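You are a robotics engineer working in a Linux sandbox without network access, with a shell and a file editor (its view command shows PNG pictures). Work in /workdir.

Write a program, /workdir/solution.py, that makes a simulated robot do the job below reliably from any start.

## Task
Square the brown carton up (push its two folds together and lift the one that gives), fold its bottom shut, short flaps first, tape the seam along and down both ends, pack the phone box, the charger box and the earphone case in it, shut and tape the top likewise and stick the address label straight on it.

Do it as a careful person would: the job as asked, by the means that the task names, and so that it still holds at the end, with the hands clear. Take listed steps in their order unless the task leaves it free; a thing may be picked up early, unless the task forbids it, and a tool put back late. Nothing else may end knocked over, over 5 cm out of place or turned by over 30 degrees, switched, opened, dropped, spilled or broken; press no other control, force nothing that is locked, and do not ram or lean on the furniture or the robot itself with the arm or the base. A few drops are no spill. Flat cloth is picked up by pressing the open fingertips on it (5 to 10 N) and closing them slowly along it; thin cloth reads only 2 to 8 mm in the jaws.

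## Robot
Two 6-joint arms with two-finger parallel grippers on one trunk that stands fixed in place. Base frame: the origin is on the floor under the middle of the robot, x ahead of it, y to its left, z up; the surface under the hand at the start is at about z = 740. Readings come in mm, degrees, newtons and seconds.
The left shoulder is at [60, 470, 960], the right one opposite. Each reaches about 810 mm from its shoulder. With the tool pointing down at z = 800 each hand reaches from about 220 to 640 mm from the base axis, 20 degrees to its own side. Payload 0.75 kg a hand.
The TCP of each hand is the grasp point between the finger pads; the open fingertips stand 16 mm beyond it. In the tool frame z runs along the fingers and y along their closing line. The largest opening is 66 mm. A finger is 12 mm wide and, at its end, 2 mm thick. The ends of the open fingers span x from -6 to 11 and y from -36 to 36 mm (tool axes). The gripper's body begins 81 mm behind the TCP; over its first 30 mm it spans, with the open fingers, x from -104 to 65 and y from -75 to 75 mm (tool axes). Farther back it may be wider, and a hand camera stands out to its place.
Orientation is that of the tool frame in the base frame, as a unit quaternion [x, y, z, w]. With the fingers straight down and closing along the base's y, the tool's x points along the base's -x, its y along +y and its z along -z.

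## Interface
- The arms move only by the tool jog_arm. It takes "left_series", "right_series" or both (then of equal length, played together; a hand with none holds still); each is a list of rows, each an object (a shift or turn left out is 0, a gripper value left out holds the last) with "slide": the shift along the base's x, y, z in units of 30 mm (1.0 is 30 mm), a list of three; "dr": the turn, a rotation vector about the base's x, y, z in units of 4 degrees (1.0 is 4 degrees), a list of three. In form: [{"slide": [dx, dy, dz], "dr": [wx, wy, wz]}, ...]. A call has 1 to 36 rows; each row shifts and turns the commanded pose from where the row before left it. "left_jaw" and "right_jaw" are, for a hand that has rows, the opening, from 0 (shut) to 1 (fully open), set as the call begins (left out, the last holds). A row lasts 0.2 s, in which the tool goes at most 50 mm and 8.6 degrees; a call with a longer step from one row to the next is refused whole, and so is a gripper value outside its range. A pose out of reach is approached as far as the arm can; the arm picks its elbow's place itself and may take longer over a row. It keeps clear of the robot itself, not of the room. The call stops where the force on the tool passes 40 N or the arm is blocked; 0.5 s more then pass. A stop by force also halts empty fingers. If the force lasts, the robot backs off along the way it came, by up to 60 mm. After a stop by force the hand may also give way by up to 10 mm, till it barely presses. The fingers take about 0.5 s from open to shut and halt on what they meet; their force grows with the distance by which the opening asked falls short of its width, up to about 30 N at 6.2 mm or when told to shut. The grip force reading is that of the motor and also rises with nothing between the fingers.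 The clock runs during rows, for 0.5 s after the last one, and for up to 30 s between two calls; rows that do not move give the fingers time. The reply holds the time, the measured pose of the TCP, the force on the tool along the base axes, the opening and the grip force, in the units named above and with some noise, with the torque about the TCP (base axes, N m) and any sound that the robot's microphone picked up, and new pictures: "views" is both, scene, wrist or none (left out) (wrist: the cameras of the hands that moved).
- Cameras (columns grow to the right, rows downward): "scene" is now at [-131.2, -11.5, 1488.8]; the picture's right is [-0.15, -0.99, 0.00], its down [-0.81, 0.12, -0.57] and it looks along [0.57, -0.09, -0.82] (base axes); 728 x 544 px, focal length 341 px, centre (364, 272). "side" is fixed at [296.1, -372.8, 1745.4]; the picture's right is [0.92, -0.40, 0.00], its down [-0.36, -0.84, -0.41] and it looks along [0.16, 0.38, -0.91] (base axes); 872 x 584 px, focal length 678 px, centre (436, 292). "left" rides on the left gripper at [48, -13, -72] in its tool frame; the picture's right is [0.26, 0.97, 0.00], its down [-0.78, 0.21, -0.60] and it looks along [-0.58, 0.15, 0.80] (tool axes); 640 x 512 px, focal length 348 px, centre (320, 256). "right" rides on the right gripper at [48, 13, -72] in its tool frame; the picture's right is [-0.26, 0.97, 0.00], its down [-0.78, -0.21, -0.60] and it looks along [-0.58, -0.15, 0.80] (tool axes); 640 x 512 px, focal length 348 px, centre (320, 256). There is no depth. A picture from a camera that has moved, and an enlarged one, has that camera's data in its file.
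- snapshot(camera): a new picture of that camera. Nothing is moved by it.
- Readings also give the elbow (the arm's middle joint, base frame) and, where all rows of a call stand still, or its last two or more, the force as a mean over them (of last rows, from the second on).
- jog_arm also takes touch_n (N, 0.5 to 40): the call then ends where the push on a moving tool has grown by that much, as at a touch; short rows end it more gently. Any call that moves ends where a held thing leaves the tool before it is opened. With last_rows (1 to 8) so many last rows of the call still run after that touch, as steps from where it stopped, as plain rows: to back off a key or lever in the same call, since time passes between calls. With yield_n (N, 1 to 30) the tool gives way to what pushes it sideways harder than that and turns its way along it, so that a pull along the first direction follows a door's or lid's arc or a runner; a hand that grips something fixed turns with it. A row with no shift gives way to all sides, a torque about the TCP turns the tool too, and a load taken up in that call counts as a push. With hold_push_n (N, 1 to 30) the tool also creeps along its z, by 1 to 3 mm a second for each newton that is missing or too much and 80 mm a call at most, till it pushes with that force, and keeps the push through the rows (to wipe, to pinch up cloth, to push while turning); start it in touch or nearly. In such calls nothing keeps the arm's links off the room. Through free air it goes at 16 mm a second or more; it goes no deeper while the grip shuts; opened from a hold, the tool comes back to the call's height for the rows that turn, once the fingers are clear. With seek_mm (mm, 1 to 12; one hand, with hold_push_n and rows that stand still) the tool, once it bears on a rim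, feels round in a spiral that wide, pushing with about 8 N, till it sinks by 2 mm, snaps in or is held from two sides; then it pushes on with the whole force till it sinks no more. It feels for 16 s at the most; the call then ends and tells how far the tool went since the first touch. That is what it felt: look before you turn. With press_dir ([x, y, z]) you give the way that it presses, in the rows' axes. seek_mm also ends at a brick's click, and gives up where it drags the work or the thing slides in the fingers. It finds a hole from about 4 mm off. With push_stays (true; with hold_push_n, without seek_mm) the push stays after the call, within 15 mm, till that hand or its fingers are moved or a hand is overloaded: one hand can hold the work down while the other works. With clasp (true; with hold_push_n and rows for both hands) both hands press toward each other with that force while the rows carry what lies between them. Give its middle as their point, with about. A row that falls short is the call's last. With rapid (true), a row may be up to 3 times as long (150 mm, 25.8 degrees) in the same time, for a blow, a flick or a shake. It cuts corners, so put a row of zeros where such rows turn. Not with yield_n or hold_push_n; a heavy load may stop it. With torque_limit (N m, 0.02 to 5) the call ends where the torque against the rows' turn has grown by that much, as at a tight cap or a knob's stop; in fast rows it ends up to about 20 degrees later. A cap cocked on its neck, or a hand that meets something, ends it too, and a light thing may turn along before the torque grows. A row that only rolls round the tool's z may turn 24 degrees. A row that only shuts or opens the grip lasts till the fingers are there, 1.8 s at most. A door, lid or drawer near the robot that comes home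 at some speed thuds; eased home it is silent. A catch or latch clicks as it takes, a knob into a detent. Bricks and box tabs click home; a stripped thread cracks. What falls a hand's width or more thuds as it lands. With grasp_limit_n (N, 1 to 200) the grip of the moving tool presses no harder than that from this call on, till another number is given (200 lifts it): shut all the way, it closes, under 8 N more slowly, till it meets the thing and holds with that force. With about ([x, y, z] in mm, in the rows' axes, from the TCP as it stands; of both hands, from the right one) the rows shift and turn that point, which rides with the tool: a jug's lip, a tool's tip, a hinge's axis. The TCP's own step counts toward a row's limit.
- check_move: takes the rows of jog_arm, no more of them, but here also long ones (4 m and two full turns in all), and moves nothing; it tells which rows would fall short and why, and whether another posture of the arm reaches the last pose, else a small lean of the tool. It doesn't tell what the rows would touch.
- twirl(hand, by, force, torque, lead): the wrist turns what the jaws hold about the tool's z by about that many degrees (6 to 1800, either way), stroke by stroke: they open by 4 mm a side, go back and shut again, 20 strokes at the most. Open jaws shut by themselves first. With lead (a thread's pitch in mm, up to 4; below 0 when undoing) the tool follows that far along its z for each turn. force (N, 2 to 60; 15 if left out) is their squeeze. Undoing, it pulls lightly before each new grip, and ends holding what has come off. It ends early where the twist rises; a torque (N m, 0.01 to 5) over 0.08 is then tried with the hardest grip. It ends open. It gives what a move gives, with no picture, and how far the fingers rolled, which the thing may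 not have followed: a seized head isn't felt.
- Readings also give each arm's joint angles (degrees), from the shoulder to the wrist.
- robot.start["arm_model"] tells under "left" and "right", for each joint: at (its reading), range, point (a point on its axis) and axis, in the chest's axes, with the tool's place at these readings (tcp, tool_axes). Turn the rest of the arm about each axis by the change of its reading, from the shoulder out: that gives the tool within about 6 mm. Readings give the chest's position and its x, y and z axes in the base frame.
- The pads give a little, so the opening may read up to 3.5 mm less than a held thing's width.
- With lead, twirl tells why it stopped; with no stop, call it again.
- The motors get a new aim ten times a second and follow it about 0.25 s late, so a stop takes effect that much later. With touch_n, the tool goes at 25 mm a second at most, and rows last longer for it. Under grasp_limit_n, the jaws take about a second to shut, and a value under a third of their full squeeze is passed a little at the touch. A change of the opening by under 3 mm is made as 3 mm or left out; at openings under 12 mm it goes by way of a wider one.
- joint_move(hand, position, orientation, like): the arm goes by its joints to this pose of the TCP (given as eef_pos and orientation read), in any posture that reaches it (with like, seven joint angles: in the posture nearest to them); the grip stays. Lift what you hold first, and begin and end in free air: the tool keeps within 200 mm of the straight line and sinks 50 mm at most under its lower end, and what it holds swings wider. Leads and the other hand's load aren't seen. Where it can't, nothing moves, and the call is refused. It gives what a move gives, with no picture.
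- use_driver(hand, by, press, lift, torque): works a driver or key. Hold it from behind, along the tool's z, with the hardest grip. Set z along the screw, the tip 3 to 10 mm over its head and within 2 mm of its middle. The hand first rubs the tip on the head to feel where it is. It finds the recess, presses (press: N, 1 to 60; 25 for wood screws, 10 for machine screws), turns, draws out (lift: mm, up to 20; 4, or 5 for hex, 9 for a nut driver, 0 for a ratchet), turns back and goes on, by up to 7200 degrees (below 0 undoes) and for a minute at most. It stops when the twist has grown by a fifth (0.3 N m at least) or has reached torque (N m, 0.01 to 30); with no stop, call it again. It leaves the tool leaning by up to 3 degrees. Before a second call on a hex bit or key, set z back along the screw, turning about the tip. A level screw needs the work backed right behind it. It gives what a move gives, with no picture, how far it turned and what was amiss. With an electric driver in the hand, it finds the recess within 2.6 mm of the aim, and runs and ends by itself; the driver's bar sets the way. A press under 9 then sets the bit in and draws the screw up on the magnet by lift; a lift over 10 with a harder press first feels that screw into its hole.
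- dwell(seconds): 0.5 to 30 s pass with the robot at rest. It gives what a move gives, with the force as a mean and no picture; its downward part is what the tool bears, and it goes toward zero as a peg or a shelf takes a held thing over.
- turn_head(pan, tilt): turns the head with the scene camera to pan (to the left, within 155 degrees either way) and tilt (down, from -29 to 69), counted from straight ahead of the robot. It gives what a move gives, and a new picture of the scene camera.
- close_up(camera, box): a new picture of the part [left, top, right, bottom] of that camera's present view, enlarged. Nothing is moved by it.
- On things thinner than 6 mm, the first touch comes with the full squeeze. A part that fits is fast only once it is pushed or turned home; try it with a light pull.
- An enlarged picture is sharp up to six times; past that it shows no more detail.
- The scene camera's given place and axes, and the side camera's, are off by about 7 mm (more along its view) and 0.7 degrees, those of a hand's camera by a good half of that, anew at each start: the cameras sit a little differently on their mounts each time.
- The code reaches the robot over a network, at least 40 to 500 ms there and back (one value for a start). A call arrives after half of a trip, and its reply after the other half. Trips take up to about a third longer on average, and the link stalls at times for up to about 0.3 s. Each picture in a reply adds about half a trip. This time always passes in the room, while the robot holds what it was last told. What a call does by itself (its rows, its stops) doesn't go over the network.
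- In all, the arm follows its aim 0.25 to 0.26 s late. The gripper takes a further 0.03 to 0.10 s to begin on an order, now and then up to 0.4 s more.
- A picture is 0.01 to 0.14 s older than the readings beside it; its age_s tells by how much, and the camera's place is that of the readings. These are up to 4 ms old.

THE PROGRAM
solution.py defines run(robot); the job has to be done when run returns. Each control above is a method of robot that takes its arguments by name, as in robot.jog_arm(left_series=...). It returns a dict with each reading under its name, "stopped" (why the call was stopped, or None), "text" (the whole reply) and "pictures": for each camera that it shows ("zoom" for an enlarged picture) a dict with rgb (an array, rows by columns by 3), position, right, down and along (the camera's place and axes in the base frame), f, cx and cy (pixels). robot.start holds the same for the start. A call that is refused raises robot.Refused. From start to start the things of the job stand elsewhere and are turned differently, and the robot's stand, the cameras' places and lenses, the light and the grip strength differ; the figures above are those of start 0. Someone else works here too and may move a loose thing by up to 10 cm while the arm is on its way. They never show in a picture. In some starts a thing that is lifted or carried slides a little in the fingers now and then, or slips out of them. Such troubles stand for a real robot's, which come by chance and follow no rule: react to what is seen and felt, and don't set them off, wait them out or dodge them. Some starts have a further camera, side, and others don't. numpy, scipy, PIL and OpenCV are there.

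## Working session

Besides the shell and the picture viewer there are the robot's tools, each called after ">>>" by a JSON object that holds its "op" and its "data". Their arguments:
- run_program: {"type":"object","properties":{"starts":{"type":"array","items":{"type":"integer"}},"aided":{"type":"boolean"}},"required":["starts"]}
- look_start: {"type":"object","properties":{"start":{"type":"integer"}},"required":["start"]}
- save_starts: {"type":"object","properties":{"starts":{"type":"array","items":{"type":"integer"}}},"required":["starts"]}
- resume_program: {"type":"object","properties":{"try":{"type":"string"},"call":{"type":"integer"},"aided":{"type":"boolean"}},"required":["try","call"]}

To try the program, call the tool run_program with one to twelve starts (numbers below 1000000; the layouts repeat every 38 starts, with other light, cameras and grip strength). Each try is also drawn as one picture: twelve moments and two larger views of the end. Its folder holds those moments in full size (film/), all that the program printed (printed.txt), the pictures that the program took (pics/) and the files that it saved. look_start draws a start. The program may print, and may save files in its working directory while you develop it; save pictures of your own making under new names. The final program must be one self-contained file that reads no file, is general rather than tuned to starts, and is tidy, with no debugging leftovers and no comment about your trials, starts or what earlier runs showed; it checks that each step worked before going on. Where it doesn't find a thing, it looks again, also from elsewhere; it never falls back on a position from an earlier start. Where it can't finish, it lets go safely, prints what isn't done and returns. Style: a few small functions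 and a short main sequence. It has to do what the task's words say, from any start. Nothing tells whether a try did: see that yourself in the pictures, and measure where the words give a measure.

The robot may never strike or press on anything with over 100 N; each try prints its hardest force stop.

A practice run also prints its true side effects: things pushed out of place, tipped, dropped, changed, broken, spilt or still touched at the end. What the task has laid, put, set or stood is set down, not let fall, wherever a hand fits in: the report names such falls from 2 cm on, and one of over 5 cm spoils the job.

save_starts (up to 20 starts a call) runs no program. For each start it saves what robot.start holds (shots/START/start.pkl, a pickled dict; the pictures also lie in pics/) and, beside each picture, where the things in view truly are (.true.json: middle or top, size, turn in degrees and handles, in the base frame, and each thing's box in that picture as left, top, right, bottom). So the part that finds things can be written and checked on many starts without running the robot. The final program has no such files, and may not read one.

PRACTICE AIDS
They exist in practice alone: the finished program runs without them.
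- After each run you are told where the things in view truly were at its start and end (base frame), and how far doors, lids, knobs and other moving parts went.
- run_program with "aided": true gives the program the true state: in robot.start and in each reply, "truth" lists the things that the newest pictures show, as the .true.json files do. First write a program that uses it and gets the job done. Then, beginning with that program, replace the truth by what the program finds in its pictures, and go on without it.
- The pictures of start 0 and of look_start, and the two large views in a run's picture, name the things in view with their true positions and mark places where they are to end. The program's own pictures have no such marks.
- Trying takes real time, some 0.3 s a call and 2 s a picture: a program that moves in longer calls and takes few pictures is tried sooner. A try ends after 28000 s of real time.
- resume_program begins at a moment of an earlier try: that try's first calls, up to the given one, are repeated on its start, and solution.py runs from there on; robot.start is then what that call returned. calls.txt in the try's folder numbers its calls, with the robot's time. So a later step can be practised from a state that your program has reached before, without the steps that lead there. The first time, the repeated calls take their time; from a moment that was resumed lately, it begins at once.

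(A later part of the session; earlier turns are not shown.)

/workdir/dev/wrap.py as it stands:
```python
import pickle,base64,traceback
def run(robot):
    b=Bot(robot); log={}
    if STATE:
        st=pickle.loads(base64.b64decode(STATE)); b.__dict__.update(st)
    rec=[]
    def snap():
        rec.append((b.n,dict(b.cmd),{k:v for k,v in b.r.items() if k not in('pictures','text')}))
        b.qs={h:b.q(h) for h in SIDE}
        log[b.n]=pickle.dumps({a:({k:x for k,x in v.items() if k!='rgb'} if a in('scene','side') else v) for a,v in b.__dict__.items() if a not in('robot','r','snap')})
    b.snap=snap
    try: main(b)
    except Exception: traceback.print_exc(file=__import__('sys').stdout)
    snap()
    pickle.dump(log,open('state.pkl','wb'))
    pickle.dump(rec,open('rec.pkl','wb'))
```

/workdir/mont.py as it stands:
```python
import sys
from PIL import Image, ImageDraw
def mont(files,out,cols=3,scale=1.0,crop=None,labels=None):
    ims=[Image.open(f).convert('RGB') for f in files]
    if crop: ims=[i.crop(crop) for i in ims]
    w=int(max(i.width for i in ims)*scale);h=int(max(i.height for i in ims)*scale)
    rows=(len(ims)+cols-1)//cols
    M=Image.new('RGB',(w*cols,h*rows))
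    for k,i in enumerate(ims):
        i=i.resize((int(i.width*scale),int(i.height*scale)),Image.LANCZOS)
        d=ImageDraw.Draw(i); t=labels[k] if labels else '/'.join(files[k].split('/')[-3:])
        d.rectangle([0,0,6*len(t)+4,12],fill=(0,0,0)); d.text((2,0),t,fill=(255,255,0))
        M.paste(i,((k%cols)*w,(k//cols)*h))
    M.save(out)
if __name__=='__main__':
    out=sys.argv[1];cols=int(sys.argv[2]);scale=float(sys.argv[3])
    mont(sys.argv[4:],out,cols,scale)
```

```bash
cd /workdir && cat src/square.py src/goods.py
```

```text
# ---------------------------------------------------------------- squaring up

SEAM = level(137)       # how the seam runs while the carton is worked on
FLAT = 10               # up to this opening the carton counts as flat


def work_spot(scene):
    """Where the carton stands, within reach of both hands, while its bottom is shut."""
    return vec(max(372, scene.edge + 68), -106, TABLE)


def packing_spot(scene):
    x = work_spot(scene)[0]
    return vec(x, -SHOULDER[1] - math.sqrt(638 ** 2 - (x - SHOULDER[0]) ** 2), TABLE)


def flat_goal(scene):
    """Where the flat carton is squared up: on the table, and with room for a hand between it and the tape gun."""
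    return vec(max(375, scene.edge + 70), max(-190, (scene.gun.p + scene.gun.R @ GUN_HANDLE)[1] + 340), TABLE)


def ramp(x, *points):
    """Piecewise linear in x, through points given as x, y, x, y, ..."""
    return float(np.interp(x, points[::2], points[1::2]))


def in_step(moments):
    """A list of {arm: pose} as {arm: list of poses}."""
    return {arm: [moment[arm] for moment in moments] for arm in moments[0]}


def drag_paths(arm, stops):
    """The paths of a hand's fingertips on those points of the flat carton that it reaches at all stops."""
    paths = []
    for length, width in product(np.linspace(-160, 160, 9), np.linspace(-100, 100, 5)):
        points = [centre + along * length + cross(along, Z) * width + 12 * Z for centre, along, _ in stops]
        home = arm.homeward(points[0])
        options = ([Pose(p, leaning(home, lean, x=home)) for p in points] for lean in (12, 25, 34, 41, 47))
        paths += islice((path for path in options if all(pose.p[0] > 290 and arm.reaches(pose) for pose in path)), 1)
    return paths


def flat_route(scene):
    """The flat carton step by step on the way to its goal, which bends toward the robot to get round the label feeder."""
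    def route(bend):
        return [Thing(flat.centre + (goal - flat.centre) * s - bend * sin(180 * s) * X, level(90 - swing * (1 - s)), flat.size)
                for s in np.linspace(0, 1, 11)]

    def room(stops):
        return sum(min(gap(stop, scene.feeder[1:]), stop.centre[0] - scene.edge - 40, 18) for stop in stops)

    flat, goal = scene.carton, flat_goal(scene)
    swing = wrap(90 - yaw_of(flat.along))
    return route(max(range(0, 76, 15), key=lambda bend: room(route(bend)) - bend / 5))


def plan_drag(rig, route):
    """Paths for both hands that take the flat carton as far along its route as they can; else one for the right hand."""
    def merit(paths):
        points = np.array([[pose.p for pose in path] for path in paths])
        apart = points[0] - points[-1]
        return min(norm(apart[0]), 300) - norm(points[:, 0].mean(0) - route[0].centre) - 1000 * (apart[:, 1].min() < 170)

    for arms, stops in product((rig.arms, [rig.right]), (route[::2], route[:8], route[:6], route[:4])):
        best = max(product(*(drag_paths(arm, stops) for arm in arms)), key=merit, default=None)
        if best and (len(arms) == 1 or merit(best) > 0):
            return dict(zip(arms, best))
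    raise Trouble('the flat carton is out of reach')


def drag(rig, paths, press):
    """Slides a thing along the table under the fingertips."""
    rig.swing({arm: arm.raised(path[0], 100) for arm, path in paths.items()}, jaws={arm: 0 for arm in paths})
    rig.reach({arm: shifted(path[0], 12 * Z) for arm, path in paths.items()})
    rig.move({arm: shifted(path[0], ZERO, -press * Z) for arm, path in paths.items()}, speed=8)
    rig.move({arm: [shifted(b, ZERO, 1.6 * (b.p - a.p) / max(norm(b.p - a.p), 4) - press * Z) for a, b in zip(path, path[1:])]
              for arm, path in paths.items()}, speed=12)
    rig.move({arm: [path[-1], arm.raised(path[-1], 100)] for arm, path in paths.items()})


def at_folds(rig, corner, along, angle=0.0, tilt=0.0, force=0.0, out=0.0, up=0.0):
    """Both hands at the folds of the tube that is open by angle and stands on its lower corner, tilted."""
    left = corner + LONG * (along * cos(tilt) + Z * sin(tilt))
    right = corner + SHORT * (Z * sin(angle - tilt) - along * cos(angle - tilt))
    push = force * unit(left - right)
    lean_left, lean_right = ramp(left[2] - TABLE, 5, 29, 45, 48), ramp(angle, 7, 28, 40, 40)
    return {rig.left: Pose(left + along * out + Z * up, leaning(along, lean_left, x=cross(Z, along)), -push * min(1, tilt / 4)),
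            rig.right: Pose(right - along * (out + 5) + Z * (up + 3), leaning(-along, lean_right, x=-along), push)}


def squeeze_open(rig, tube):
    """Pushes the folds together, lifting the right one, until the tube is bent well past square."""
    def hands(*state, **offsets):
        poses = at_folds(rig, corner, along, *state, **offsets)
        return {arm: shifted(pose, errors[arm], pose.force) for arm, pose in poses.items()}

    (left, right), (corner, along, opening) = rig.arms, tube
    start, errors = opening if opening > FLAT else 0, dict.fromkeys(rig.arms, ZERO)
    rig.swing(hands(start, out=13, up=90), jaws={left: 0, right: 30})
    rig.reach(hands(start, out=13, up=40))
    rig.move(hands(start, out=13, up=9), speed=15)
    if start:
        rig.feel({left: -Z})
        errors = {left: left.pose.p - hands()[left].p, right: 13 * along}
        rig.move({right: hands(start, 0, 3)[right]}, speed=5)
    else:
        rig.feel({left: -Z, right: -Z})
        hover = Pose(right.pose.p + 0.5 * Z, right.target.R)
        rig.move({right: [hover, shifted(hover, along * ((left.pose.p - hover.p) @ along - LONG - SHORT + 8))]}, speed=6)
        rig.move({right: Pose(right.pose.p, hover.R, 10 * along)}, speed=4)
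        errors = {arm: arm.pose.p - pose.p for arm, pose in hands().items()}
        for angle, force in ((3, 13), (7, 14), (7, 26), (15, 15)):
            rig.move({right: hands(angle, 0, force)[right]}, speed=5)
    rig.move(in_step([hands(angle, ramp(angle, max(15, start), 0, 125, 35), ramp(angle, 30, 11, 60, 5))
                      for angle in (22, 30, 50, 70, 90, 110, 128) if angle > start]), speed=8)
    rig.wait(60)
    rig.move(in_step([hands(120, 22, 2), hands(108, 11), hands(92, 4), hands(85, 2, out=5)]), speed=8)
    rig.move(hands(90, out=40, up=40), speed=12)
    rig.move({arm: shifted(arm.target, vec(0, 50 * arm.side, 150)) for arm in rig.arms})


def stand_on_top_flaps(rig, tube, spot):
    """Takes the lying tube by its upper bottom flap and stands it bottom up."""
    hand, along, away = rig.right, tube.along, cross(tube.along, Z)
    pinch = roof_of(tube) - away * (WALL / 2 + FLAP - 34)
    height = WALL + 2 * FLAP - 34

    def pitched(degrees):
        return frame(away * cos(degrees) - Z * sin(degrees), x=-along)

    R = pitched(28)
    before = Pose(pinch - 75 * R[:, 2], R)
    rig.swing({hand: shifted(before, 60 * Z)}, jaws={hand: 66})
    rig.reach({hand: before})
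    rig.move({hand: Pose(pinch - 8 * Z, R)}, speed=15)
    rig.move({hand: Pose(pinch + 8 * Z, R)}, jaws={hand: 0}, speed=4, rest=2)
    hanging = vec(392, -110, TABLE + height + 30)
    rig.move({hand: [Pose(pinch + (hanging - pinch) * s + Z * 50 * sin(180 * s), pitched(28 + 62 * s))
                     for s in np.linspace(0.1, 1, 10)]}, speed=15)
    start, swing = hanging - away * SHORT / 2, wrap(yaw_of(-SEAM) - yaw_of(along))
    path = [Pose(start + (at_height(spot, start[2]) - start) * s + turn(Z, swing * s) @ away * (SHORT + CARD) / 2,
                 turn(Z, swing * s) @ pitched(90)) for s in np.linspace(0.1, 1, 10)]
    rig.reach({hand: path})
    rig.move({hand: shifted(path[-1], -32 * Z, -Z)}, speed=6)
    rig.grip(hand, 40)
    rig.move({hand: shifted(path[-1], 60 * Z)}, speed=15)
    return Box(at_height(spot, TABLE + FLAP + WALL), SEAM, -6)


def line_flat_up(rig):
    """Brings the flat carton to where it is squared up."""
    goal = flat_goal(rig.scene)
    for press in (5, 7, 9, 11, 11, 11, 11):
        flat = rig.scene.carton
        if norm(flat.centre - goal) < 14 and abs(wrap(yaw_of(flat.along) - 90)) < 5:
            return
        drag(rig, plan_drag(rig, flat_route(rig.scene)), press)
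        find_flat(rig)
    raise Trouble('the flat carton does not slide')


def square_up(rig):
    scene = rig.scene
    for _ in range(4):
        if scene.box or scene.tube.opening > 75:
            break
        for _ in range(2 if scene.tube.opening < FLAT else 0):
            clear_the_way(rig, zones_in_use(scene))
            line_flat_up(rig)
        squeeze_open(rig, scene.tube)
        find_tube(rig)
    else:
        raise Trouble('the carton does not open')
    if not scene.box:
        box = stand_on_top_flaps(rig, scene.tube, work_spot(scene))
        scene.carton = Thing(work_spot(scene), SEAM, (LONG + 40, SHORT + 60, WALL + 2 * FLAP))
        find_box(rig, box, reach=60, swing=25)
# ---------------------------------------------------------------- goods

FLOOR, OVER_FLAPS, GOOD_WEIGHT = TABLE + 7, TABLE + 220, 1.0
# Where each good goes in the carton: how far along the seam, how far beyond it, and at what height it comes to rest.
STOWAGE = {'phone box': (-26, 34, FLOOR), 'charger box': (-18, -37, FLOOR), 'earphone case': (-5, 30, FLOOR + 34)}
HUES = {'phone box': 0.045, 'charger box': 0.145, 'earphone case': 0.09}     # by how much each stands out from the card at least
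# A hand with its fingers either side of a good, tipped by lean toward the good's length and by slant about it.
Grip = namedtuple('Grip', 'arm good lean slant', defaults=(0,))


def gap(thing, others):
    """The least room on the table between a thing, which may be at many places, and others."""
    rooms = []
    for other in others:
        axes = np.array([way for along in (thing.along, other.along) for way in (along, cross(Z, along))])
        extents = np.abs(axes @ axes.T) @ vec(*thing.size[:2], *other.size[:2]) / 2
        rooms.append((np.abs((thing.centre - other.centre) @ axes.T) - extents).max(-1))
    return np.min(rooms, axis=0)


def aspects(good):
    """A good as it lies for a hand that comes from either end, or from either side if the jaws span its length."""
    length, width, height = good.size
    turned = Thing(good.centre, cross(Z, good.along), (width, length, height))
    return [aspect._replace(along=aspect.along * way) for aspect in [good, turned][:1 + (length < 60)] for way in (1, -1)]


def pose_for(grip):
    good, lean = grip.good, grip.lean
    height = max(6 + lean / 8 + abs(grip.slant) / 2, good.size[2] - 18)
    return Pose(at_height(good.centre, TABLE + height), turn(good.along, grip.slant) @ leaning(good.along, lean, x=good.along))


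def usable(grip, others):
    low = pose_for(grip)
    poses, opening = (low, shifted(low, 50 * Z)), min(66, grip.good.size[1] + 16)
    return (all(map(grip.arm.reaches, poses)) and all(grip.arm.clearance(pose, others, opening) > 3 for pose in poses)
            and gap(grip.good, [other for other in others if other.size[2] > 60]) > -3)


def grips_on(rig, good, others, leans=(20, 28, 10, 38, 45), slants=(0, 10, -10, 16, -16)):
    """The ways to grip a good where it lies, the handiest first, except those that have missed."""
    for slant, lean, aspect, arm in product(slants if good.size[1] < 55 else (0,), leans, aspects(good), rig.arms):
        grip = Grip(arm, aspect, lean, slant)
        if (aspect.along @ arm.homeward(good.centre) > -0.4 and usable(grip, others)
                and all(row_count(pose_for(grip), miss, 8, 6) > 1 for miss in rig.scene.misses)):
            yield grip


def as_seen(grip, good):
    """The same grip on a good that lies a little otherwise."""
    return grip._replace(good=max(aspects(good), key=lambda aspect: aspect.along @ grip.good.along))


def take(rig, name, grip):
    """Grips a good and gives the grip it is held with; None if that did not work out."""
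    arm = grip.arm
    rig.retire(rig.arms[arm is rig.left])
    rig.swing({arm: arm.raised(shifted(pose_for(grip), 45 * grip.good.along), 100)}, jaws={arm: grip.good.size[1] + 16})
    for height in (50, 25):
        if not confirm(rig, arm, name, *rig.scene.goods[name][:2]):
            break
        grip = as_seen(grip, rig.scene.goods[name])
        rig.reach({arm: shifted(pose_for(grip), height * Z)}, speed=15, jaws={arm: grip.good.size[1] + 16})
    else:
        pose = pose_for(grip)
        del rig.scene.goods[name]
        rig.move({arm: shifted(pose, 7 * Z)}, speed=6); rig.show(f'down {grip.lean} {grip.slant}',arm)
        if arm.lag()[2] > -7:
            rig.move({arm: pose}, speed=6)
            rig.grip(arm, 0, grasp_limit_n=18); rig.show('shut',arm)
            if abs(arm.width + 1.5 - grip.good.size[1]) < 6:
                third = pose.R.T @ grip.good.along * grip.good.size[0] / 3
                arm.hold(arm.pose, GOOD_WEIGHT, [(-third, 25), (third, 25)])
                return grip
            rig.grip(arm, 66, grasp_limit_n=200)
        rig.scene.misses.append(pose)
    rig.move({arm: arm.raised(arm.target, 70)})
    return None


def put_down(rig, grip):
    arm, pose = grip.arm, pose_for(grip)
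    rig.move({arm: arm.raised(arm.target, 50)})
    rig.swing({arm: arm.raised(pose, 100)})
    rig.reach({arm: shifted(pose, 25 * Z)})
    rig.move({arm: shifted(pose, -2 * Z)}, speed=8)
    arm.release()
    rig.grip(arm, grip.good.size[1] + 14, grasp_limit_n=200)
    rig.move({arm: [shifted(pose, 50 * Z), arm.raised(pose, 120)]})


def lies_in_carton(rig, name):
    """Looks into the open carton for the hue of a good."""
    def stands_out(view):
        places, contrast = contrasts(view, kind._replace(tint=kind.tint - np.mean(kind.tint)), box.top, (110, 110))
        inside = np.all(np.abs((places - box.top[:2]) @ np.c_[box.along, cross(Z, box.along)][:2]) < (85, 52), axis=-1); inlook(rig,name,view,contrast[inside].max())
        return contrast[inside].max()

    box, kind = rig.scene.box, KINDS[name]
    return any(stands_out(views[-1]) > HUES[name] for views in views_of(rig, box.top - 40 * Z, 180))


def stow(rig, name, grip):
    """Lowers the held good into the carton, with the hand slanted so that it fits between the flaps."""
    def pose(part, height):
        slant = -0.43 * aside * part
        p = at_height(box.top, height + source.p[2] - TABLE + width / 2 * abs(sin(slant)))
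        return Pose(p + t * ramp(part, 0.3, -15, 1, along) + cross(t, Z) * aside * part, turn(t, slant) @ leaning(t, 28, x=t))

    arm, source, width = grip.arm, pose_for(grip), grip.good.size[1]
    rig.move({arm: arm.raised(source, OVER_FLAPS - source.p[2])})
    box = find_box(rig, rig.scene.box)
    t, (along, aside, floor) = box.along, STOWAGE[name]
    inside = [pose(0.3, box.top[2] + 20), pose(0.5, box.top[2] - 16), pose(1, max(floor + 10, FLOOR + 46)), pose(1, floor - 2)]
    above = arm.raised(inside[0], OVER_FLAPS - inside[0].p[2])
    rig.swing({arm: above})
    rig.reach({arm: inside[0]}, speed=15); psee(rig,'0',name,box,arm)
    rig.move({arm: inside[1:]}, speed=8); psee(rig,'in',name,box,arm)
    arm.release()
    rig.grip(arm, width + 8, grasp_limit_n=200)
    rig.move({arm: inside[-2::-1] + [above]}, speed=12); psee(rig,'out',name,box,arm)


def packing_zone(scene, margin=0):
    """Where the carton stands with its flaps spread."""
    return Thing(packing_spot(scene), SEAM, (LONG + 10 + 2 * margin, SHORT + 80 + 2 * margin, WALL + FLAP + 4))


def zones_in_use(scene):
    """Where the carton and the hands will be before the goods are packed."""
    goal = flat_goal(scene)
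    return flat_route(scene)[2::2] + [Thing(goal, Y, (400, 260)), Thing(goal + 215 * Y, Y, (90, 50)),
                                      Thing(work_spot(scene) + 15 * SEAM, SEAM, (290, 190))]


class Clearing:
    """Plans how to shift the goods out of the zones in use, to places from which they can be packed."""

    def __init__(self, rig, in_use):
        self.rig, self.scene = rig, (scene := rig.scene)
        self.in_use, self.box = in_use, packing_zone(scene, 6 if scene.box else 0)
        self.spots = np.array([(x, y, TABLE) for x in scene.edge + np.arange(30, 350, 10) for y in np.arange(-400, scene.mat, 10)
                               if norm((x, -abs(y)) - SHOULDER[:2]) < 610])
        self.bounds = [Thing(vec(scene.edge - 500, 0, TABLE), X, (1000, 4000)),
                       Thing(vec(0, scene.mat + 520, TABLE), X, (4000, 1000)),
                       block_round(scene.gun, 40), scene.placard._replace(centre=scene.placard.centre - 15 * X)]

    def packable(self, name, goods, leans=(28, 20, 38)):
        later = [good for other, good in goods.items() if list(STOWAGE).index(other) > list(STOWAGE).index(name)]
        return any(grips_on(self.rig, goods[name], later + self.scene.feeder + [self.box], leans, (0,)))

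    def untidiness(self, name, goods):
        return 2 if gap(goods[name], self.in_use) < -2 else not self.packable(name, goods)

    def shifts(self, name, goods):
        """Grips to take a good with and to put it down with: at the nearest free place, the foremost and the hindmost."""
        good, others = goods[name], [goods[other] for other in goods if other != name] + self.scene.feeder
        sources = list(islice(grips_on(self.rig, good, others + [self.scene.carton]), 8))
        places = []
        for along in (good.along, X, Y, level(45), level(135)):
            anywhere = Thing(self.spots, along, good.size)
            free = (gap(anywhere, self.in_use + self.bounds + [self.scene.carton]) > 7) & (gap(anywhere, others) > 15)
            places += [Thing(spot, along, good.size) for spot in self.spots[free]]
        for order in (lambda p: norm(p - good.centre), lambda p: p[0] - p[1] / 4, lambda p: -p[0] - p[1]):
            options = ((source, Grip(source.arm, aspect, source.lean), place)
                       for place in sorted(places if sources else [], key=lambda place: order(place.centre))
                       if self.packable(name, {**goods, name: place}, (28, 20))
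                       for source in sources for aspect in aspects(place) if aspect.size == source.good.size)
            yield from islice((option for option in options if usable(option[1], others + [self.scene.carton])), 1)

    def plan(self):
        """The fewest shifts, as (name, grip to take, grip to put down), that leave the goods as tidy as can be."""
        trials = [([], self.scene.goods)]
        best, least = [], math.inf
        for moves, goods in trials:
            untidiness = sum(self.untidiness(name, goods) for name in goods)
            if untidiness < least:
                best, least = moves, untidiness
            if not least:
                break
            for name in [name for name in goods if all(name != move[0] for move in moves)]:
                trials += [(moves + [(name, source, goal)], {**goods, name: place})
                           for source, goal, place in self.shifts(name, goods)]
        return best

    def slides(self, name):
        """Paths, as {arm: poses}, for fingertips that slide a good which can't be gripped to where it can."""
        good = self.scene.goods[name]
        others = [thing for thing in self.scene.obstacles() if thing is not good]
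        if not self.untidiness(name, self.scene.goods) or any(grips_on(self.rig, good, others)):
            return
        for distance, way in product((40, 70, 100), compass(16)):
            stops = good.centre + np.outer(np.linspace(0, distance, 5), way)
            rooms = [gap(good._replace(centre=stops), [other]) for other in others + self.bounds]
            blocked = any(room.min() < min(room[0] - 1, 5) for room in rooms)
            if blocked or not any(grips_on(self.rig, good._replace(centre=stops[-2]), others)):
                continue
            for shift, arm, lean in product((0, 0.25, -0.25), self.rig.arms, (15, 30, 45)):
                home, on_top = arm.homeward(good.centre), good.along * good.size[0] * shift + Z * good.size[2]
                path = [Pose(stop + on_top, leaning(home, lean, x=home)) for stop in stops]
                if all(arm.reaches(pose) and arm.clearance(pose, others, 0) > 3 for pose in path):
                    yield {arm: path}


def fetch(rig, name, grip, deliver):
    """Picks a good up and delivers it; after trouble it is set down where it was. Gives the place where to look for it."""
    arm = grip.arm
    try:
        if grip := take(rig, name, grip):
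            rig.move({arm: shifted(arm.target, 50 * Z)}, speed=15)
            deliver(grip)
    except Dropped:
        rig.move({arm: arm.raised(arm.target, max(0, OVER_FLAPS - arm.target.p[2]))}, jaws={arm: 50}, grasp_limit_n=200)
    except Trouble:
        if arm.load:
            rig.move({arm: arm.raised(arm.target, 80)})
            put_down(rig, grip)
        raise
    return arm.pose.p


def clear_the_way(rig, in_use):
    goods = rig.scene.goods
    for _ in range(8):
        clearing = Clearing(rig, in_use)
        if moves := clearing.plan():
            name, source, goal = moves[0]
            place = fetch(rig, name, source, lambda grip: put_down(rig, goal))
        elif slide := next(((name, paths) for name in goods for paths in clearing.slides(name)), None):
            name, paths = slide
            rig.retire()
            drag(rig, paths, 5)
            place = goods.pop(name).centre
        else:
            break
        if name not in goods:
            find(rig, name, place)


def pack_good(rig, name):
    scene, place = rig.scene, None
    for _ in range(7):
        if name not in scene.goods:
            if lies_in_carton(rig, name):
                return
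            find(rig, name, place)
        spread_long_flaps(rig)
        others = [good for other, good in scene.goods.items() if other != name] + scene.feeder + [scene.carton]
        if grip := next(grips_on(rig, scene.goods[name], others, (28, 20, 38, 24, 33)), None):
            place = fetch(rig, name, grip, lambda grip: stow(rig, name, grip))
            find_box(rig, scene.box)
        else:
            shift_carton(rig, packing_spot(scene) - 110 * Y)
            clear_the_way(rig, [packing_zone(scene)])
    raise Trouble(f'the {name} cannot be picked up')
```

```bash
cd /workdir && ls runs | tail -30; ls runs/146_start122 runs/146_start122/film; ls runs/146_start122/pics | tail -30; cat runs/146_start122/printed.txt; tail -70 runs/146_start122/calls.txt | cut -c1-200
```

```text
140_start71
140_start75
141_start104
141_start76
141_start77
141_start80
141_start83
141_start84
141_start85
141_start86
141_start88
141_start90
141_start95
141_start98
142_start84
143_start84
144_start84
145_start84
146_start116
146_start119
146_start120
146_start122
146_start125
146_start127
146_start130
146_start131
146_start132
146_start134
146_start148
146_start149
runs/146_start122:
calls.txt
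film
film.png
pics
printed.txt
solution.py

runs/146_start122/film:
00_0s.png
01_51s.png
02_98s.png
03_164s.png
04_237s.png
05_402s.png
06_556s.png
07_813s.png
08_958s.png
09_1178s.png
10_1378s.png
11_1675s.png
680_left.json
680_left.png
683_right.json
683_right.png
686_zoom.json
686_zoom.png
688_left.json
688_left.png
736_zoom.json
736_zoom.png
737_zoom.json
737_zoom.png
738_zoom.json
738_zoom.png
740_right.json
740_right.png
743_left.json
743_left.png
748_zoom.json
748_zoom.png
749_zoom.json
749_zoom.png
753_zoom.json
753_zoom.png
754_zoom.json
754_zoom.png
758_zoom.json
758_zoom.png
759_zoom.json
759_zoom.png
Trouble: the label is nowhere to be seen
Trouble: the label is out of reach
Trouble: the label is out of reach
Trouble: the label is out of reach
Not done: stick the label on
633 1544.9 s jog_arm
634 1545.9 s jog_arm
635 1546.8 s jog_arm
636 1547.7 s jog_arm
637 1549.4 s jog_arm
638 1551.9 s jog_arm
639 1554.5 s jog_arm
640 1557.2 s jog_arm
641 1558.4 s jog_arm
642 1559.3 s jog_arm
643 1560.3 s jog_arm
644 1561.2 s jog_arm
645 1564.0 s jog_arm
646 1569.9 s jog_arm
647 1571.5 s jog_arm
648 1572.4 s jog_arm
649 1573.3 s jog_arm
650 1576.1 s jog_arm
651 1577.0 s jog_arm
652 1579.8 s jog_arm
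653 1580.7 s jog_arm
654 1581.7 s jog_arm
655 1584.5 s jog_arm
656 1585.4 s jog_arm
657 1588.1 s jog_arm
658 1589.7 s jog_arm
659 1592.0 s jog_arm
660 1593.5 s jog_arm
661 1594.5 s jog_arm
662 1597.2 s jog_arm
663 1598.1 s jog_arm
664 1599.0 s jog_arm
665 1599.9 s jog_arm
666 1600.8 s jog_arm
667 1603.6 s jog_arm
668 1604.5 s jog_arm
669 1605.7 s jog_arm
670 1606.6 s jog_arm
671 1607.5 s jog_arm
672 1610.2 s jog_arm
673 1611.2 s jog_arm
674 1614.0 s jog_arm
675 1621.0 s jog_arm
676 1621.3 s close_up
677 1623.0 s close_up
678 1624.6 s close_up
679 1629.7 s jog_arm
680 1629.9 s snapshot
681 1634.0 s jog_arm
682 1639.8 s jog_arm
683 1640.0 s snapshot
684 1644.7 s jog_arm
685 1647.5 s jog_arm
686 1649.0 s jog_arm
687 1650.0 s jog_arm
688 1650.2 s close_up
689 1652.3 s close_up
690 1656.1 s jog_arm
691 1657.6 s jog_arm
692 1658.6 s jog_arm
693 1658.8 s close_up
694 1660.8 s close_up
695 1664.3 s jog_arm
696 1665.8 s jog_arm
697 1666.8 s jog_arm
698 1667.0 s close_up
699 1668.9 s close_up
700 1672.5 s jog_arm
701 1674.1 s jog_arm
702 1675.0 s jog_arm
```

```bash
cd /workdir && cat x/wrap.py; cat x/m1.py; cat mk.py; cat lg.sh
```

```text
np.set_printoptions(precision=1,suppress=True,linewidth=220)
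class DevRig(Rig):
    def __init__(s,robot):
        s.T={}; s.n=0; s.log={}; s.rec=[]; s.dev={}; s.gauge=ZERO; s.last=None
        Rig.__init__(s,robot)
    def read(s,r):
        if 'left_width' in r: s.r={k:v for k,v in r.items() if k not in('pictures','truth')}
        for t in r.get('truth') or []: s.T[t['name'].replace('brown carton ','')]=t
        for l in r['text'].split('\n'):
            if l.startswith('heard'): s.dev.setdefault('news',[]).append(l[7:])
            if l.startswith('heard') and 'rip' not in l or 'out of reach' in l: print('TEXT',s.n,l[:200])
        if r.get('stopped'): print('STOP',s.n,r['stopped'][:110])
        return Rig.read(s,r)
    def snap(s):
        f=io.BytesIO(); Pk(f).dump({a:v for a,v in s.__dict__.items() if a not in('robot','log','rec','last')}); s.log[s.n]=f.getvalue()
    def call(s,c,**k):
        if c!='jog_arm': s.snap()
        s.n+=1; r=Rig.call(s,c,**k)
        s.rec.append((s.n,[(a.goal,a.joints,a.aim,a.force,a.way,a.leads) for a in s.arms]))
        return r
    def play(s,*a,**k):
        s.snap(); Rig.play(s,*a,**k)
    def F(s,a): return vec(*s.r[a.name+'_wrist_force'])
    def show(s,tag='',*arms):
        if 'DRY' not in globals(): pr(' ',s.n,tag,*[x for a in arms or s.arms for x in(a.name[0],a.pose.p,'lag',a.lag(),s.F(a),a.width)])
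    def zoom(s,P,h): 
        if 'DRY' not in globals(): look_at(s,s.head,P,h)
class Pk(pickle.Pickler):
    def persistent_id(s,o): return o.shape if isinstance(o,np.ndarray) and o.ndim==3 and o.size>1e5 else None
class Unp(pickle.Unpickler):
    def persistent_load(s,shape): return np.broadcast_to(np.uint8(0),shape)
    def find_class(s,m,n): return globals()[n] if m.split('.')[0] not in('numpy','builtins','collections','copyreg') else super().find_class(m,n)
def run(robot):
    import types
    sys.modules.setdefault(Arm.__module__,types.ModuleType(Arm.__module__))
    for k,v in list(globals().items()):
        if isinstance(v,type) and v.__module__==Arm.__module__: setattr(sys.modules[Arm.__module__],k,v)
    b=DevRig(robot); DEV[:]=[b]
    if STATE:
        b.__dict__.update(Unp(io.BytesIO(base64.b64decode(STATE))).load())
        for k,v in Scene().__dict__.items(): b.scene.__dict__.setdefault(k,v)
        if b.scene.gun_home is b.scene.gun: b.scene.gun_home=None
    out=sys.stdout
    if 'DRY' not in globals(): sys.stdout=open('log.txt','w',buffering=1)
    try: main(b)
    except Exception as e:
        if 'DRY' in globals(): raise
        print('FAIL',b.n,repr(e)[:120],where(e)); b.show('end')
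    sys.stdout=out
    if 'DRY' not in globals():
        b.snap(); pickle.dump(b.log,open('state.pkl','wb')); pickle.dump(b.rec,open('rec.pkl','wb'))
        L=open('log.txt').read().split('\n'); print('\n'.join(L[-30:] if STATE else [l for l in L if l.startswith(('FAIL','STOP','RETRY'))]+L[-3:]))
def where(e): return ' < '.join(f'{f.name}:{f.lineno}' for f in traceback.extract_tb(e.__traceback__)[:0:-1] if f.name not in('<lambda>','play','call','steps_of','main'))
def main(b): job(b)
#!/usr/bin/env python3
# mk.py [run:call] experiment.py : all of src/ + x/util.py + experiment + harness
import sys,pickle,base64,glob,py_compile,os
os.chdir('/workdir'); a=sys.argv[1:]; st=''
if ':' in a[0]:
    r,c=a.pop(0).split(':'); r,_,s=r.partition('_'); d=glob.glob(f'runs/{int(r):03d}_start{s or "*"}')[0]
    log=pickle.load(open(d+'/state.pkl','rb')); c=int(c) if c else max(log)
    st=base64.b64encode(log[c]).decode(); print(d,c)
src=[f'src/{n}.py' for n in open('src/ORDER').read().split()]
open('solution.py','w').write(''.join(open(f).read()+'\n' for f in src+['x/util.py']+a)+f'STATE={st!r}\n'+open('x/wrap.py').read())
py_compile.compile('solution.py',doraise=True)
os.system('python3 dry.py')
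#!/bin/bash
# lg.sh run start [from-regex] [to-regex]
f=$(ls -d /workdir/runs/$1_start$2)/log.txt
sed -n "/${3:-.}/,/${4:-NEVER}/p" $f | grep -v "^  [0-9]* \[" | cut -c1-150
```

```bash
cd /workdir && cat x/util.py | head -120; ls runs/146_start122/pics/*.png | tail -28
```

```text
from scipy.optimize import least_squares
import pickle,base64,traceback,sys,io,time
DEV=[]
def tv(x): return np.array(x,float)
def fmt(x):
    if isinstance(x,(np.ndarray,tuple,list)): return '['+' '.join(fmt(v) for v in x)+']'
    return str(round(x)) if isinstance(x,(float,np.floating)) else str(x)
def pr(*a): print(' '.join(map(fmt,a)))
def true_flat(b):
    w=b.T['back wall']; a=level(yaw_of(w['axis'])-90)
    return at_height(tv(w['centre'])+a*75,TABLE),a
def true_box(b):
    c=b.T['brown carton']; f=tv(c['centre']); t=level(c['yaw']); th=b.T['left wall']['now']
    w=cross(Z,t); s=np.sign((tv(b.T['back wall']['centre'])-f)@w)
    m=f+s*w*76.6*sin(th)+t*75*cos(th)
    if t@(b.scene.box.along if b.scene.box else vec(-.3,1,0))<0: t=-t
    return at_height(m,TABLE),t,cross(Z,t)
def true_flaps(b):
    c,t,w=true_box(b); end='bottom' if b.T['left bottom flap']['pivot'][2]>b.T['left top flap']['pivot'][2] else 'top'
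    F=[b.T[f'{h} {end} flap'] for h in('left','right','front','back') if f'{h} {end} flap' in b.T]
    return [max(F,key=lambda f:unit(at_height(tv(f['pivot'])-c,0))@d)['now'] for d in(t,w,-t,-w)]
def flaps(b,tag='',*a):
    if 'DRY' in globals() or not b.T: return
    c,t,w=true_box(b); pr(' ',b.n,tag,true_flaps(b),'th',b.T['left wall']['now'],(c+b.gauge)[:2],yaw_of(t),*a,*[x for a in b.arms if a.pose.p[2]<1000 for x in(a.name[0],np.c_[t,w,Z].T@a.lag(),norm(b.F(a)))])
TN={'label':'address label','tape gun':'blue tape gun'}
def true_thing(T,k):
    t=T[TN.get(k,k)]; L,W,H=t['size']; return Thing(at_height(t['centre'],TABLE),level(t['yaw']+90*(W>L)),SIZES.get(k))
def true_scene(T):
    class B: pass
    B.T=T; lead=T.get('yellow test lead',{'centre':[325,386]})['centre']; s=Scene(); s.edge,s.mat=max(235,lead[0]-90),lead[1]-121
    s.goods={k:true_thing(T,k) for k in STOWAGE}; s.label=true_thing(T,'label'); s.carton=Thing(*true_flat(B),(370,248,12))
    g=T.get('blue tape gun',{'centre':[470,-500,769],'yaw':0}); G=turn(Z,g['yaw']); s.note_tube(*(s.carton.centre-75*s.carton.along)[:2],yaw_of(s.carton.along),2); s.gun=Pose(tv(g['centre'])+G@vec(141.5,-50.5,0),G)
    return s
def true_gun(b,G0):
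    t=b.T['blue tape gun']; c=tv(t['centre']); h=tv(t['handles'][0])
    def res(w):
        G=Rotation.from_rotvec(w).as_matrix()@G0; hz=math.hypot(G[0,0],G[1,0])
        return np.r_[c+G@vec(-93.8,-16.9,0)-h,2*(math.degrees(math.acos(np.clip(G[2,2],-1,1)))-t['tilt']),2*hz*wrap(yaw_of(G[:,0])-t['yaw']),w*10]
    G=Rotation.from_rotvec(least_squares(res,np.zeros(3)).x).as_matrix()@G0
    return Pose(c+G@vec(141.5,-50.5,0)+b.gauge,G)
def gsee(b,tag,box,end=None):
    if 'DRY' in globals() or not b.T: return
    h=b.right; g=true_gun(b,h.pose.R); c,t,w=true_box(b); B=np.c_[t,w,Z]; c=c+b.gauge; c0=b.dev.setdefault(round(box.top[2]),c)
    pr(' ',b.n,tag,'r',B.T@(g.p-at_height(c,box.top[2]+2)),'al',yaw_of((-g.R[2,0],-g.R[:,0]@t)),'lag',B.T@h.lag(),'box',(B.T@(c-c0))[:2],' '.join(b.dev.pop('news',[])))
def fsee(b,tag):
    if 'DRY' in globals() or not b.T: return
    c=b.T['brown carton']; pr(' ',b.n,tag,tv(c['centre']),c['yaw'],c['tilt'],*[x for a in b.arms for x in (a.name[0],a.lag(),b.F(a),a.width)])
def psee(b,tag,name,box,arm):
    if 'DRY' in globals() or not b.T: return
    g=b.T[name]; c,t,w=true_box(b); B=np.c_[t,-w,Z]
    pr(' ',b.n,tag,name[:5],B.T@(tv(g['centre'])-c+TABLE*Z),'tilt',g['tilt'],'box',(B.T@(c+b.gauge-box.top))[:2],true_flaps(b),'lag',B.T@arm.lag(),arm.width)
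def lsee(b,tag):
    if 'DRY' in globals() or not b.T: return
    t=b.T['address label']; L=b.left; c,a,w=true_box(b); B=np.c_[a,w,Z]
    pr(' ',b.n,tag,B.T@(tv(t['centre'])-c+TABLE*Z),'yaw',wrap(t['yaw']+90-yaw_of(a),180),'tilt',t['tilt'],t['foot_top_z'],'lag',L.lag(),L.width,*b.dev.pop('news',[]))
def hsee(b,tag):
    if 'DRY' in globals() or not b.T: return
    g=b.T['blue tape gun']; h=b.right; pr(' ',b.n,tag,tv(g['centre']),g['yaw'],g['tilt'],tv(g['handles'][0]),'hand',h.pose.p,h.lag(),b.F(h),h.width)
def inlook(b,k,v,c):
    if 'DRY' not in globals(): pr(' ',b.n,'inside',k,v.shot.camera.name,c*1000); keep(b,'in',[v],args=(b.scene.box,))
def packed(v):
    s=v.shot; return dict(s.picture,rgb=cv2.imencode('.png',v.rgb)[1],cam=s.camera.name,joints=s.joints,width=s.width,limbs=s.limbs)
def keep(b,tag,views,**k):
    if 'DRY' not in globals(): pickle.dump(dict(k,views=[packed(v) for v in views],T=dict(b.T),gauge=b.gauge,errors={c.name:c.errors for c in(b.head,b.left.camera,b.right.camera)}),open(f'v{b.n:03d}_{tag}.pkl','wb'))
def hook(f):
    name=f.__name__[1:]; old=globals()[name]; globals()[name]=lambda *a,**k:f(old,*a,**k)
if 'DRY' not in globals():
    @hook
    def _refine(old,views,*a,**k):
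        m=old(views,*a,**k); b=DEV[0]
        if b.last is None or b.last[0] is not views or m.score>b.last[1].score or len(m.values)==8: b.last=views,m
        return m
    @hook
    def _match_gun(old,views,gun):
        m=old(views,gun); b=DEV[0]; e=[]
        if b.T:
            f=slipped(gun,m.values); g=true_gun(b,f.R); c,t,_=true_box(b); R=turn(Z,wrap(yaw_of(b.scene.box.along)-yaw_of(t))); g=Pose(at_height(b.scene.box.top,TABLE)+R@(g.p-b.gauge-c),R@g.R); e=['e',g.R.T@(f.p-g.p)]
            keep(b,'gun',views,args=(gun,g,0))
        pr(b.n,'gun',m.values,m.score*100,*e); return m
    def thing_err(b,k):
        s=b.scene; t=s.label if k=='label' else s.goods.get(k) or Thing(s.gun.p-s.gun.R@vec(141.5,-50.5,0),s.gun.R[:,0],0)
        if TN.get(k,k) not in b.T: return ''
        g=true_thing(b.T,k); e=at_height(t.centre-g.centre,0)
        if k=='phone box' and not b.gauge.any(): b.gauge=e; pr('gauge',e)
        return np.r_[(e-b.gauge)[:2],wrap(yaw_of(t.along)-yaw_of(g.along),180)]
    @hook
    def _find(old,b,k,near=None):
        try: old(b,k,near)
        except Trouble: keep(b,k[:4],b.last[0]); raise
        e=thing_err(b,k); vs,m=b.last
        if len(e) and abs(e).max()>4 or len(vs)>1 or m.score<SURE[k]+.06: pr(b.n,'find',k,e,m.score*100,len(vs)); keep(b,k[:4],vs)
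    @hook
    def _confirm(old,b,arm,k,*a):
        r=old(b,arm,k,*a); pr(b.n,'confirm',k[:4],arm.name[0],r,thing_err(b,k),b.last[1].score*100); keep(b,'c'+k[:4],b.last[0],args=a); return r
    @hook
    def _find_fallen_gun(old,b):
        try: g=old(b)
        finally: keep(b,'fallen',b.last[0],args=(b.scene.carton,))
        t=b.T.get('blue tape gun'); pr(b.n,'fallen',g.p+g.R@GUN_HANDLE,yaw_of(g.R[:,0]),g.R[2,2],*([tv(t['handles'][0]),t['yaw'],t['tilt']] if t else [])); return g
    @hook
    def _find_loose_carton(old,b):
        try: old(b)
        finally: keep(b,'loose',b.last[0])
        pr(b.n,'loose',b.scene.box or b.scene.tube)
    @hook
    def _tape_marks(old,view,*a): keep(DEV[0],'tape',[view],args=a); return old(view,*a)
    @hook
    def _find_flat(old,b):
        old(b); f=b.scene.carton; pr(b.n,'flat',f.centre[:2],yaw_of(f.along),b.last[1].score*100,*(['e',(f.centre-true_flat(b)[0]-b.gauge)[:2],wrap(yaw_of(f.along)-yaw_of(true_flat(b)[1]))] if b.T else [])); return f
    @hook
    def _find_tube(old,b):
        t=b.scene.tube
        try: old(b); r=b.scene.tube
        finally: keep(b,'tube',b.last[0],args=(t,))
        c=b.T.get('brown carton'); pr(b.n,'tube',r[0][:2],yaw_of(r[1]),r[2],b.last[1].score*100,*(['true',b.T['left wall']['now']] if c else [])); return r
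    @hook
    def _match_box(old,views,box,*a,**k):
        m=old(views,box,*a,**k); b=DEV[0]; v=m.values; keep(b,'box',views,args=(box,*a)); e=[]
        if b.T: c,t,w=true_box(b); e=['e',(v[:2]-(c+b.gauge)[:2]),wrap(v[2]-yaw_of(t)),'th',b.T['left wall']['now'],v[4:]-true_flaps(b)]
        pr(b.n,'box',v[:2],v[2],v[3],v[4:],m.score*100,*e); return m
runs/146_start122/pics/534_zoom.png
runs/146_start122/pics/544_zoom.png
runs/146_start122/pics/561_zoom.png
runs/146_start122/pics/579_zoom.png
runs/146_start122/pics/589_zoom.png
runs/146_start122/pics/595_zoom.png
runs/146_start122/pics/605_zoom.png
runs/146_start122/pics/607_right.png
runs/146_start122/pics/622_zoom.png
runs/146_start122/pics/623_left.png
runs/146_start122/pics/676_zoom.png
runs/146_start122/pics/677_zoom.png
runs/146_start122/pics/678_zoom.png
runs/146_start122/pics/680_left.png
runs/146_start122/pics/683_right.png
runs/146_start122/pics/686_zoom.png
runs/146_start122/pics/688_left.png
runs/146_start122/pics/736_zoom.png
runs/146_start122/pics/737_zoom.png
runs/146_start122/pics/738_zoom.png
runs/146_start122/pics/740_right.png
runs/146_start122/pics/743_left.png
runs/146_start122/pics/748_zoom.png
runs/146_start122/pics/749_zoom.png
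runs/146_start122/pics/753_zoom.png
runs/146_start122/pics/754_zoom.png
runs/146_start122/pics/758_zoom.png
runs/146_start122/pics/759_zoom.png
```

```bash
cd /workdir && P=runs/146_start122/pics; python3 mont.py tmp/a.png 3 0.7 $P/622_zoom.png $P/623_left.png $P/676_zoom.png $P/677_zoom.png $P/680_left.png $P/683_right.png; sed -n 600,634p runs/146_start122/calls.txt | tr '\n' ';'
```

```text
600 1455.2 s jog_arm;601 1456.6 s jog_arm;602 1458.2 s jog_arm;603 1459.3 s jog_arm;604 1460.3 s jog_arm;605 1461.2 s jog_arm;606 1462.1 s jog_arm;607 1463.0 s jog_arm;608 1465.6 s jog_arm;609 1467.4 s jog_arm;610 1469.4 s jog_arm;611 1473.5 s jog_arm;612 1481.6 s jog_arm;613 1485.3 s jog_arm;614 1491.3 s jog_arm;615 1493.4 s jog_arm;616 1494.8 s jog_arm;617 1501.5 s jog_arm;618 1501.8 s close_up;619 1507.4 s close_up;620 1509.0 s close_up;621 1514.2 s jog_arm;622 1514.4 s snapshot;623 1519.6 s jog_arm;624 1524.7 s jog_arm;625 1525.0 s snapshot;626 1530.3 s jog_arm;627 1530.6 s close_up;628 1538.5 s jog_arm;629 1538.8 s snapshot;630 1541.7 s jog_arm;631 1542.7 s jog_arm;632 1543.6 s jog_arm;633 1544.9 s jog_arm;634 1545.9 s jog_arm;
```

View /workdir/tmp/a.png

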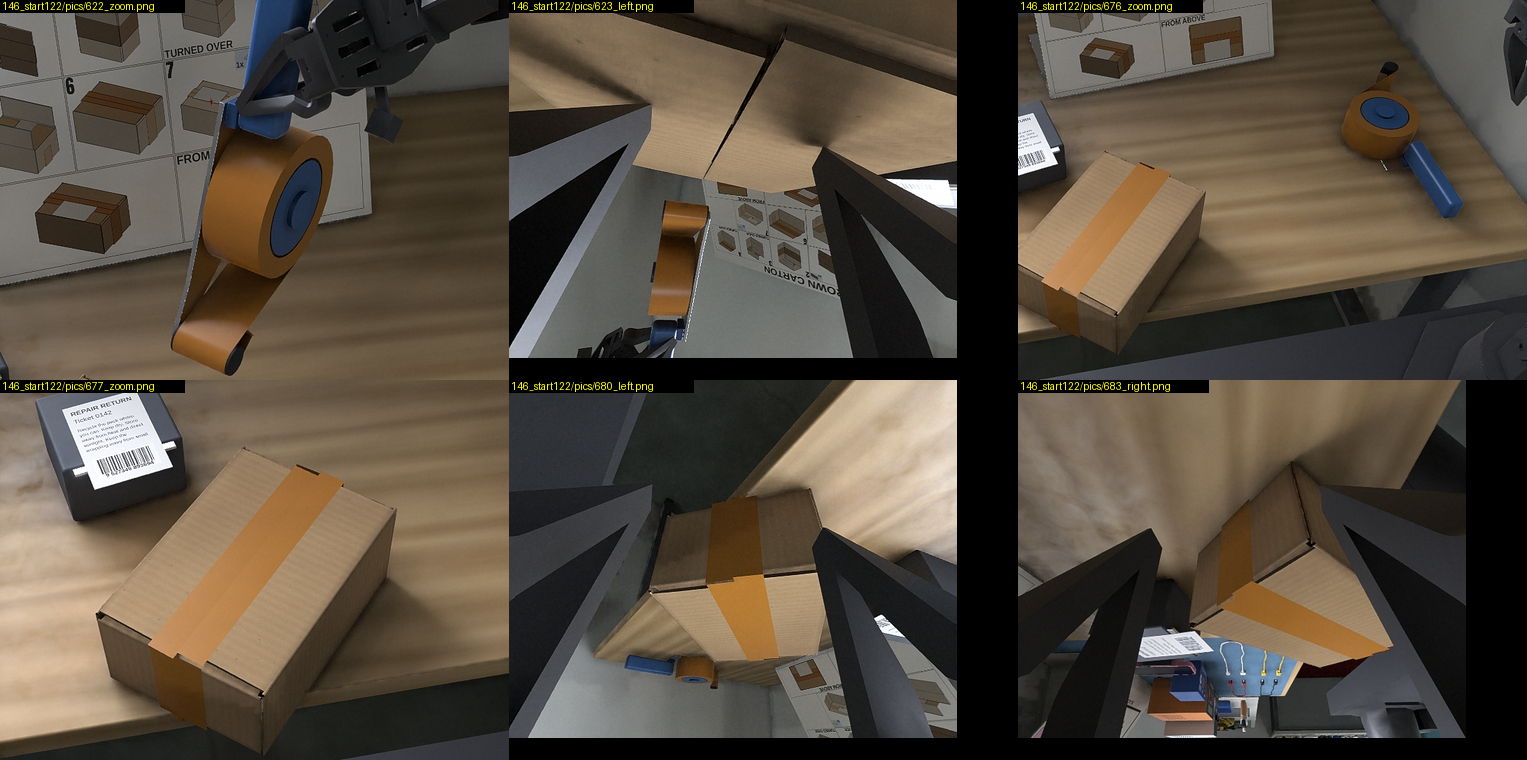

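```bash
cd /workdir && P=runs/146_start122/pics; python3 mont.py tmp/a.png 3 0.7 $P/686_zoom.png $P/688_left.png $P/736_zoom.png $P/740_right.png $P/743_left.png runs/146_start122/film/11_1675s.png; ls runs/146_start122/film
```

```text
00_0s.png
01_51s.png
02_98s.png
03_164s.png
04_237s.png
05_402s.png
06_556s.png
07_813s.png
08_958s.png
09_1178s.png
10_1378s.png
11_1675s.png
```

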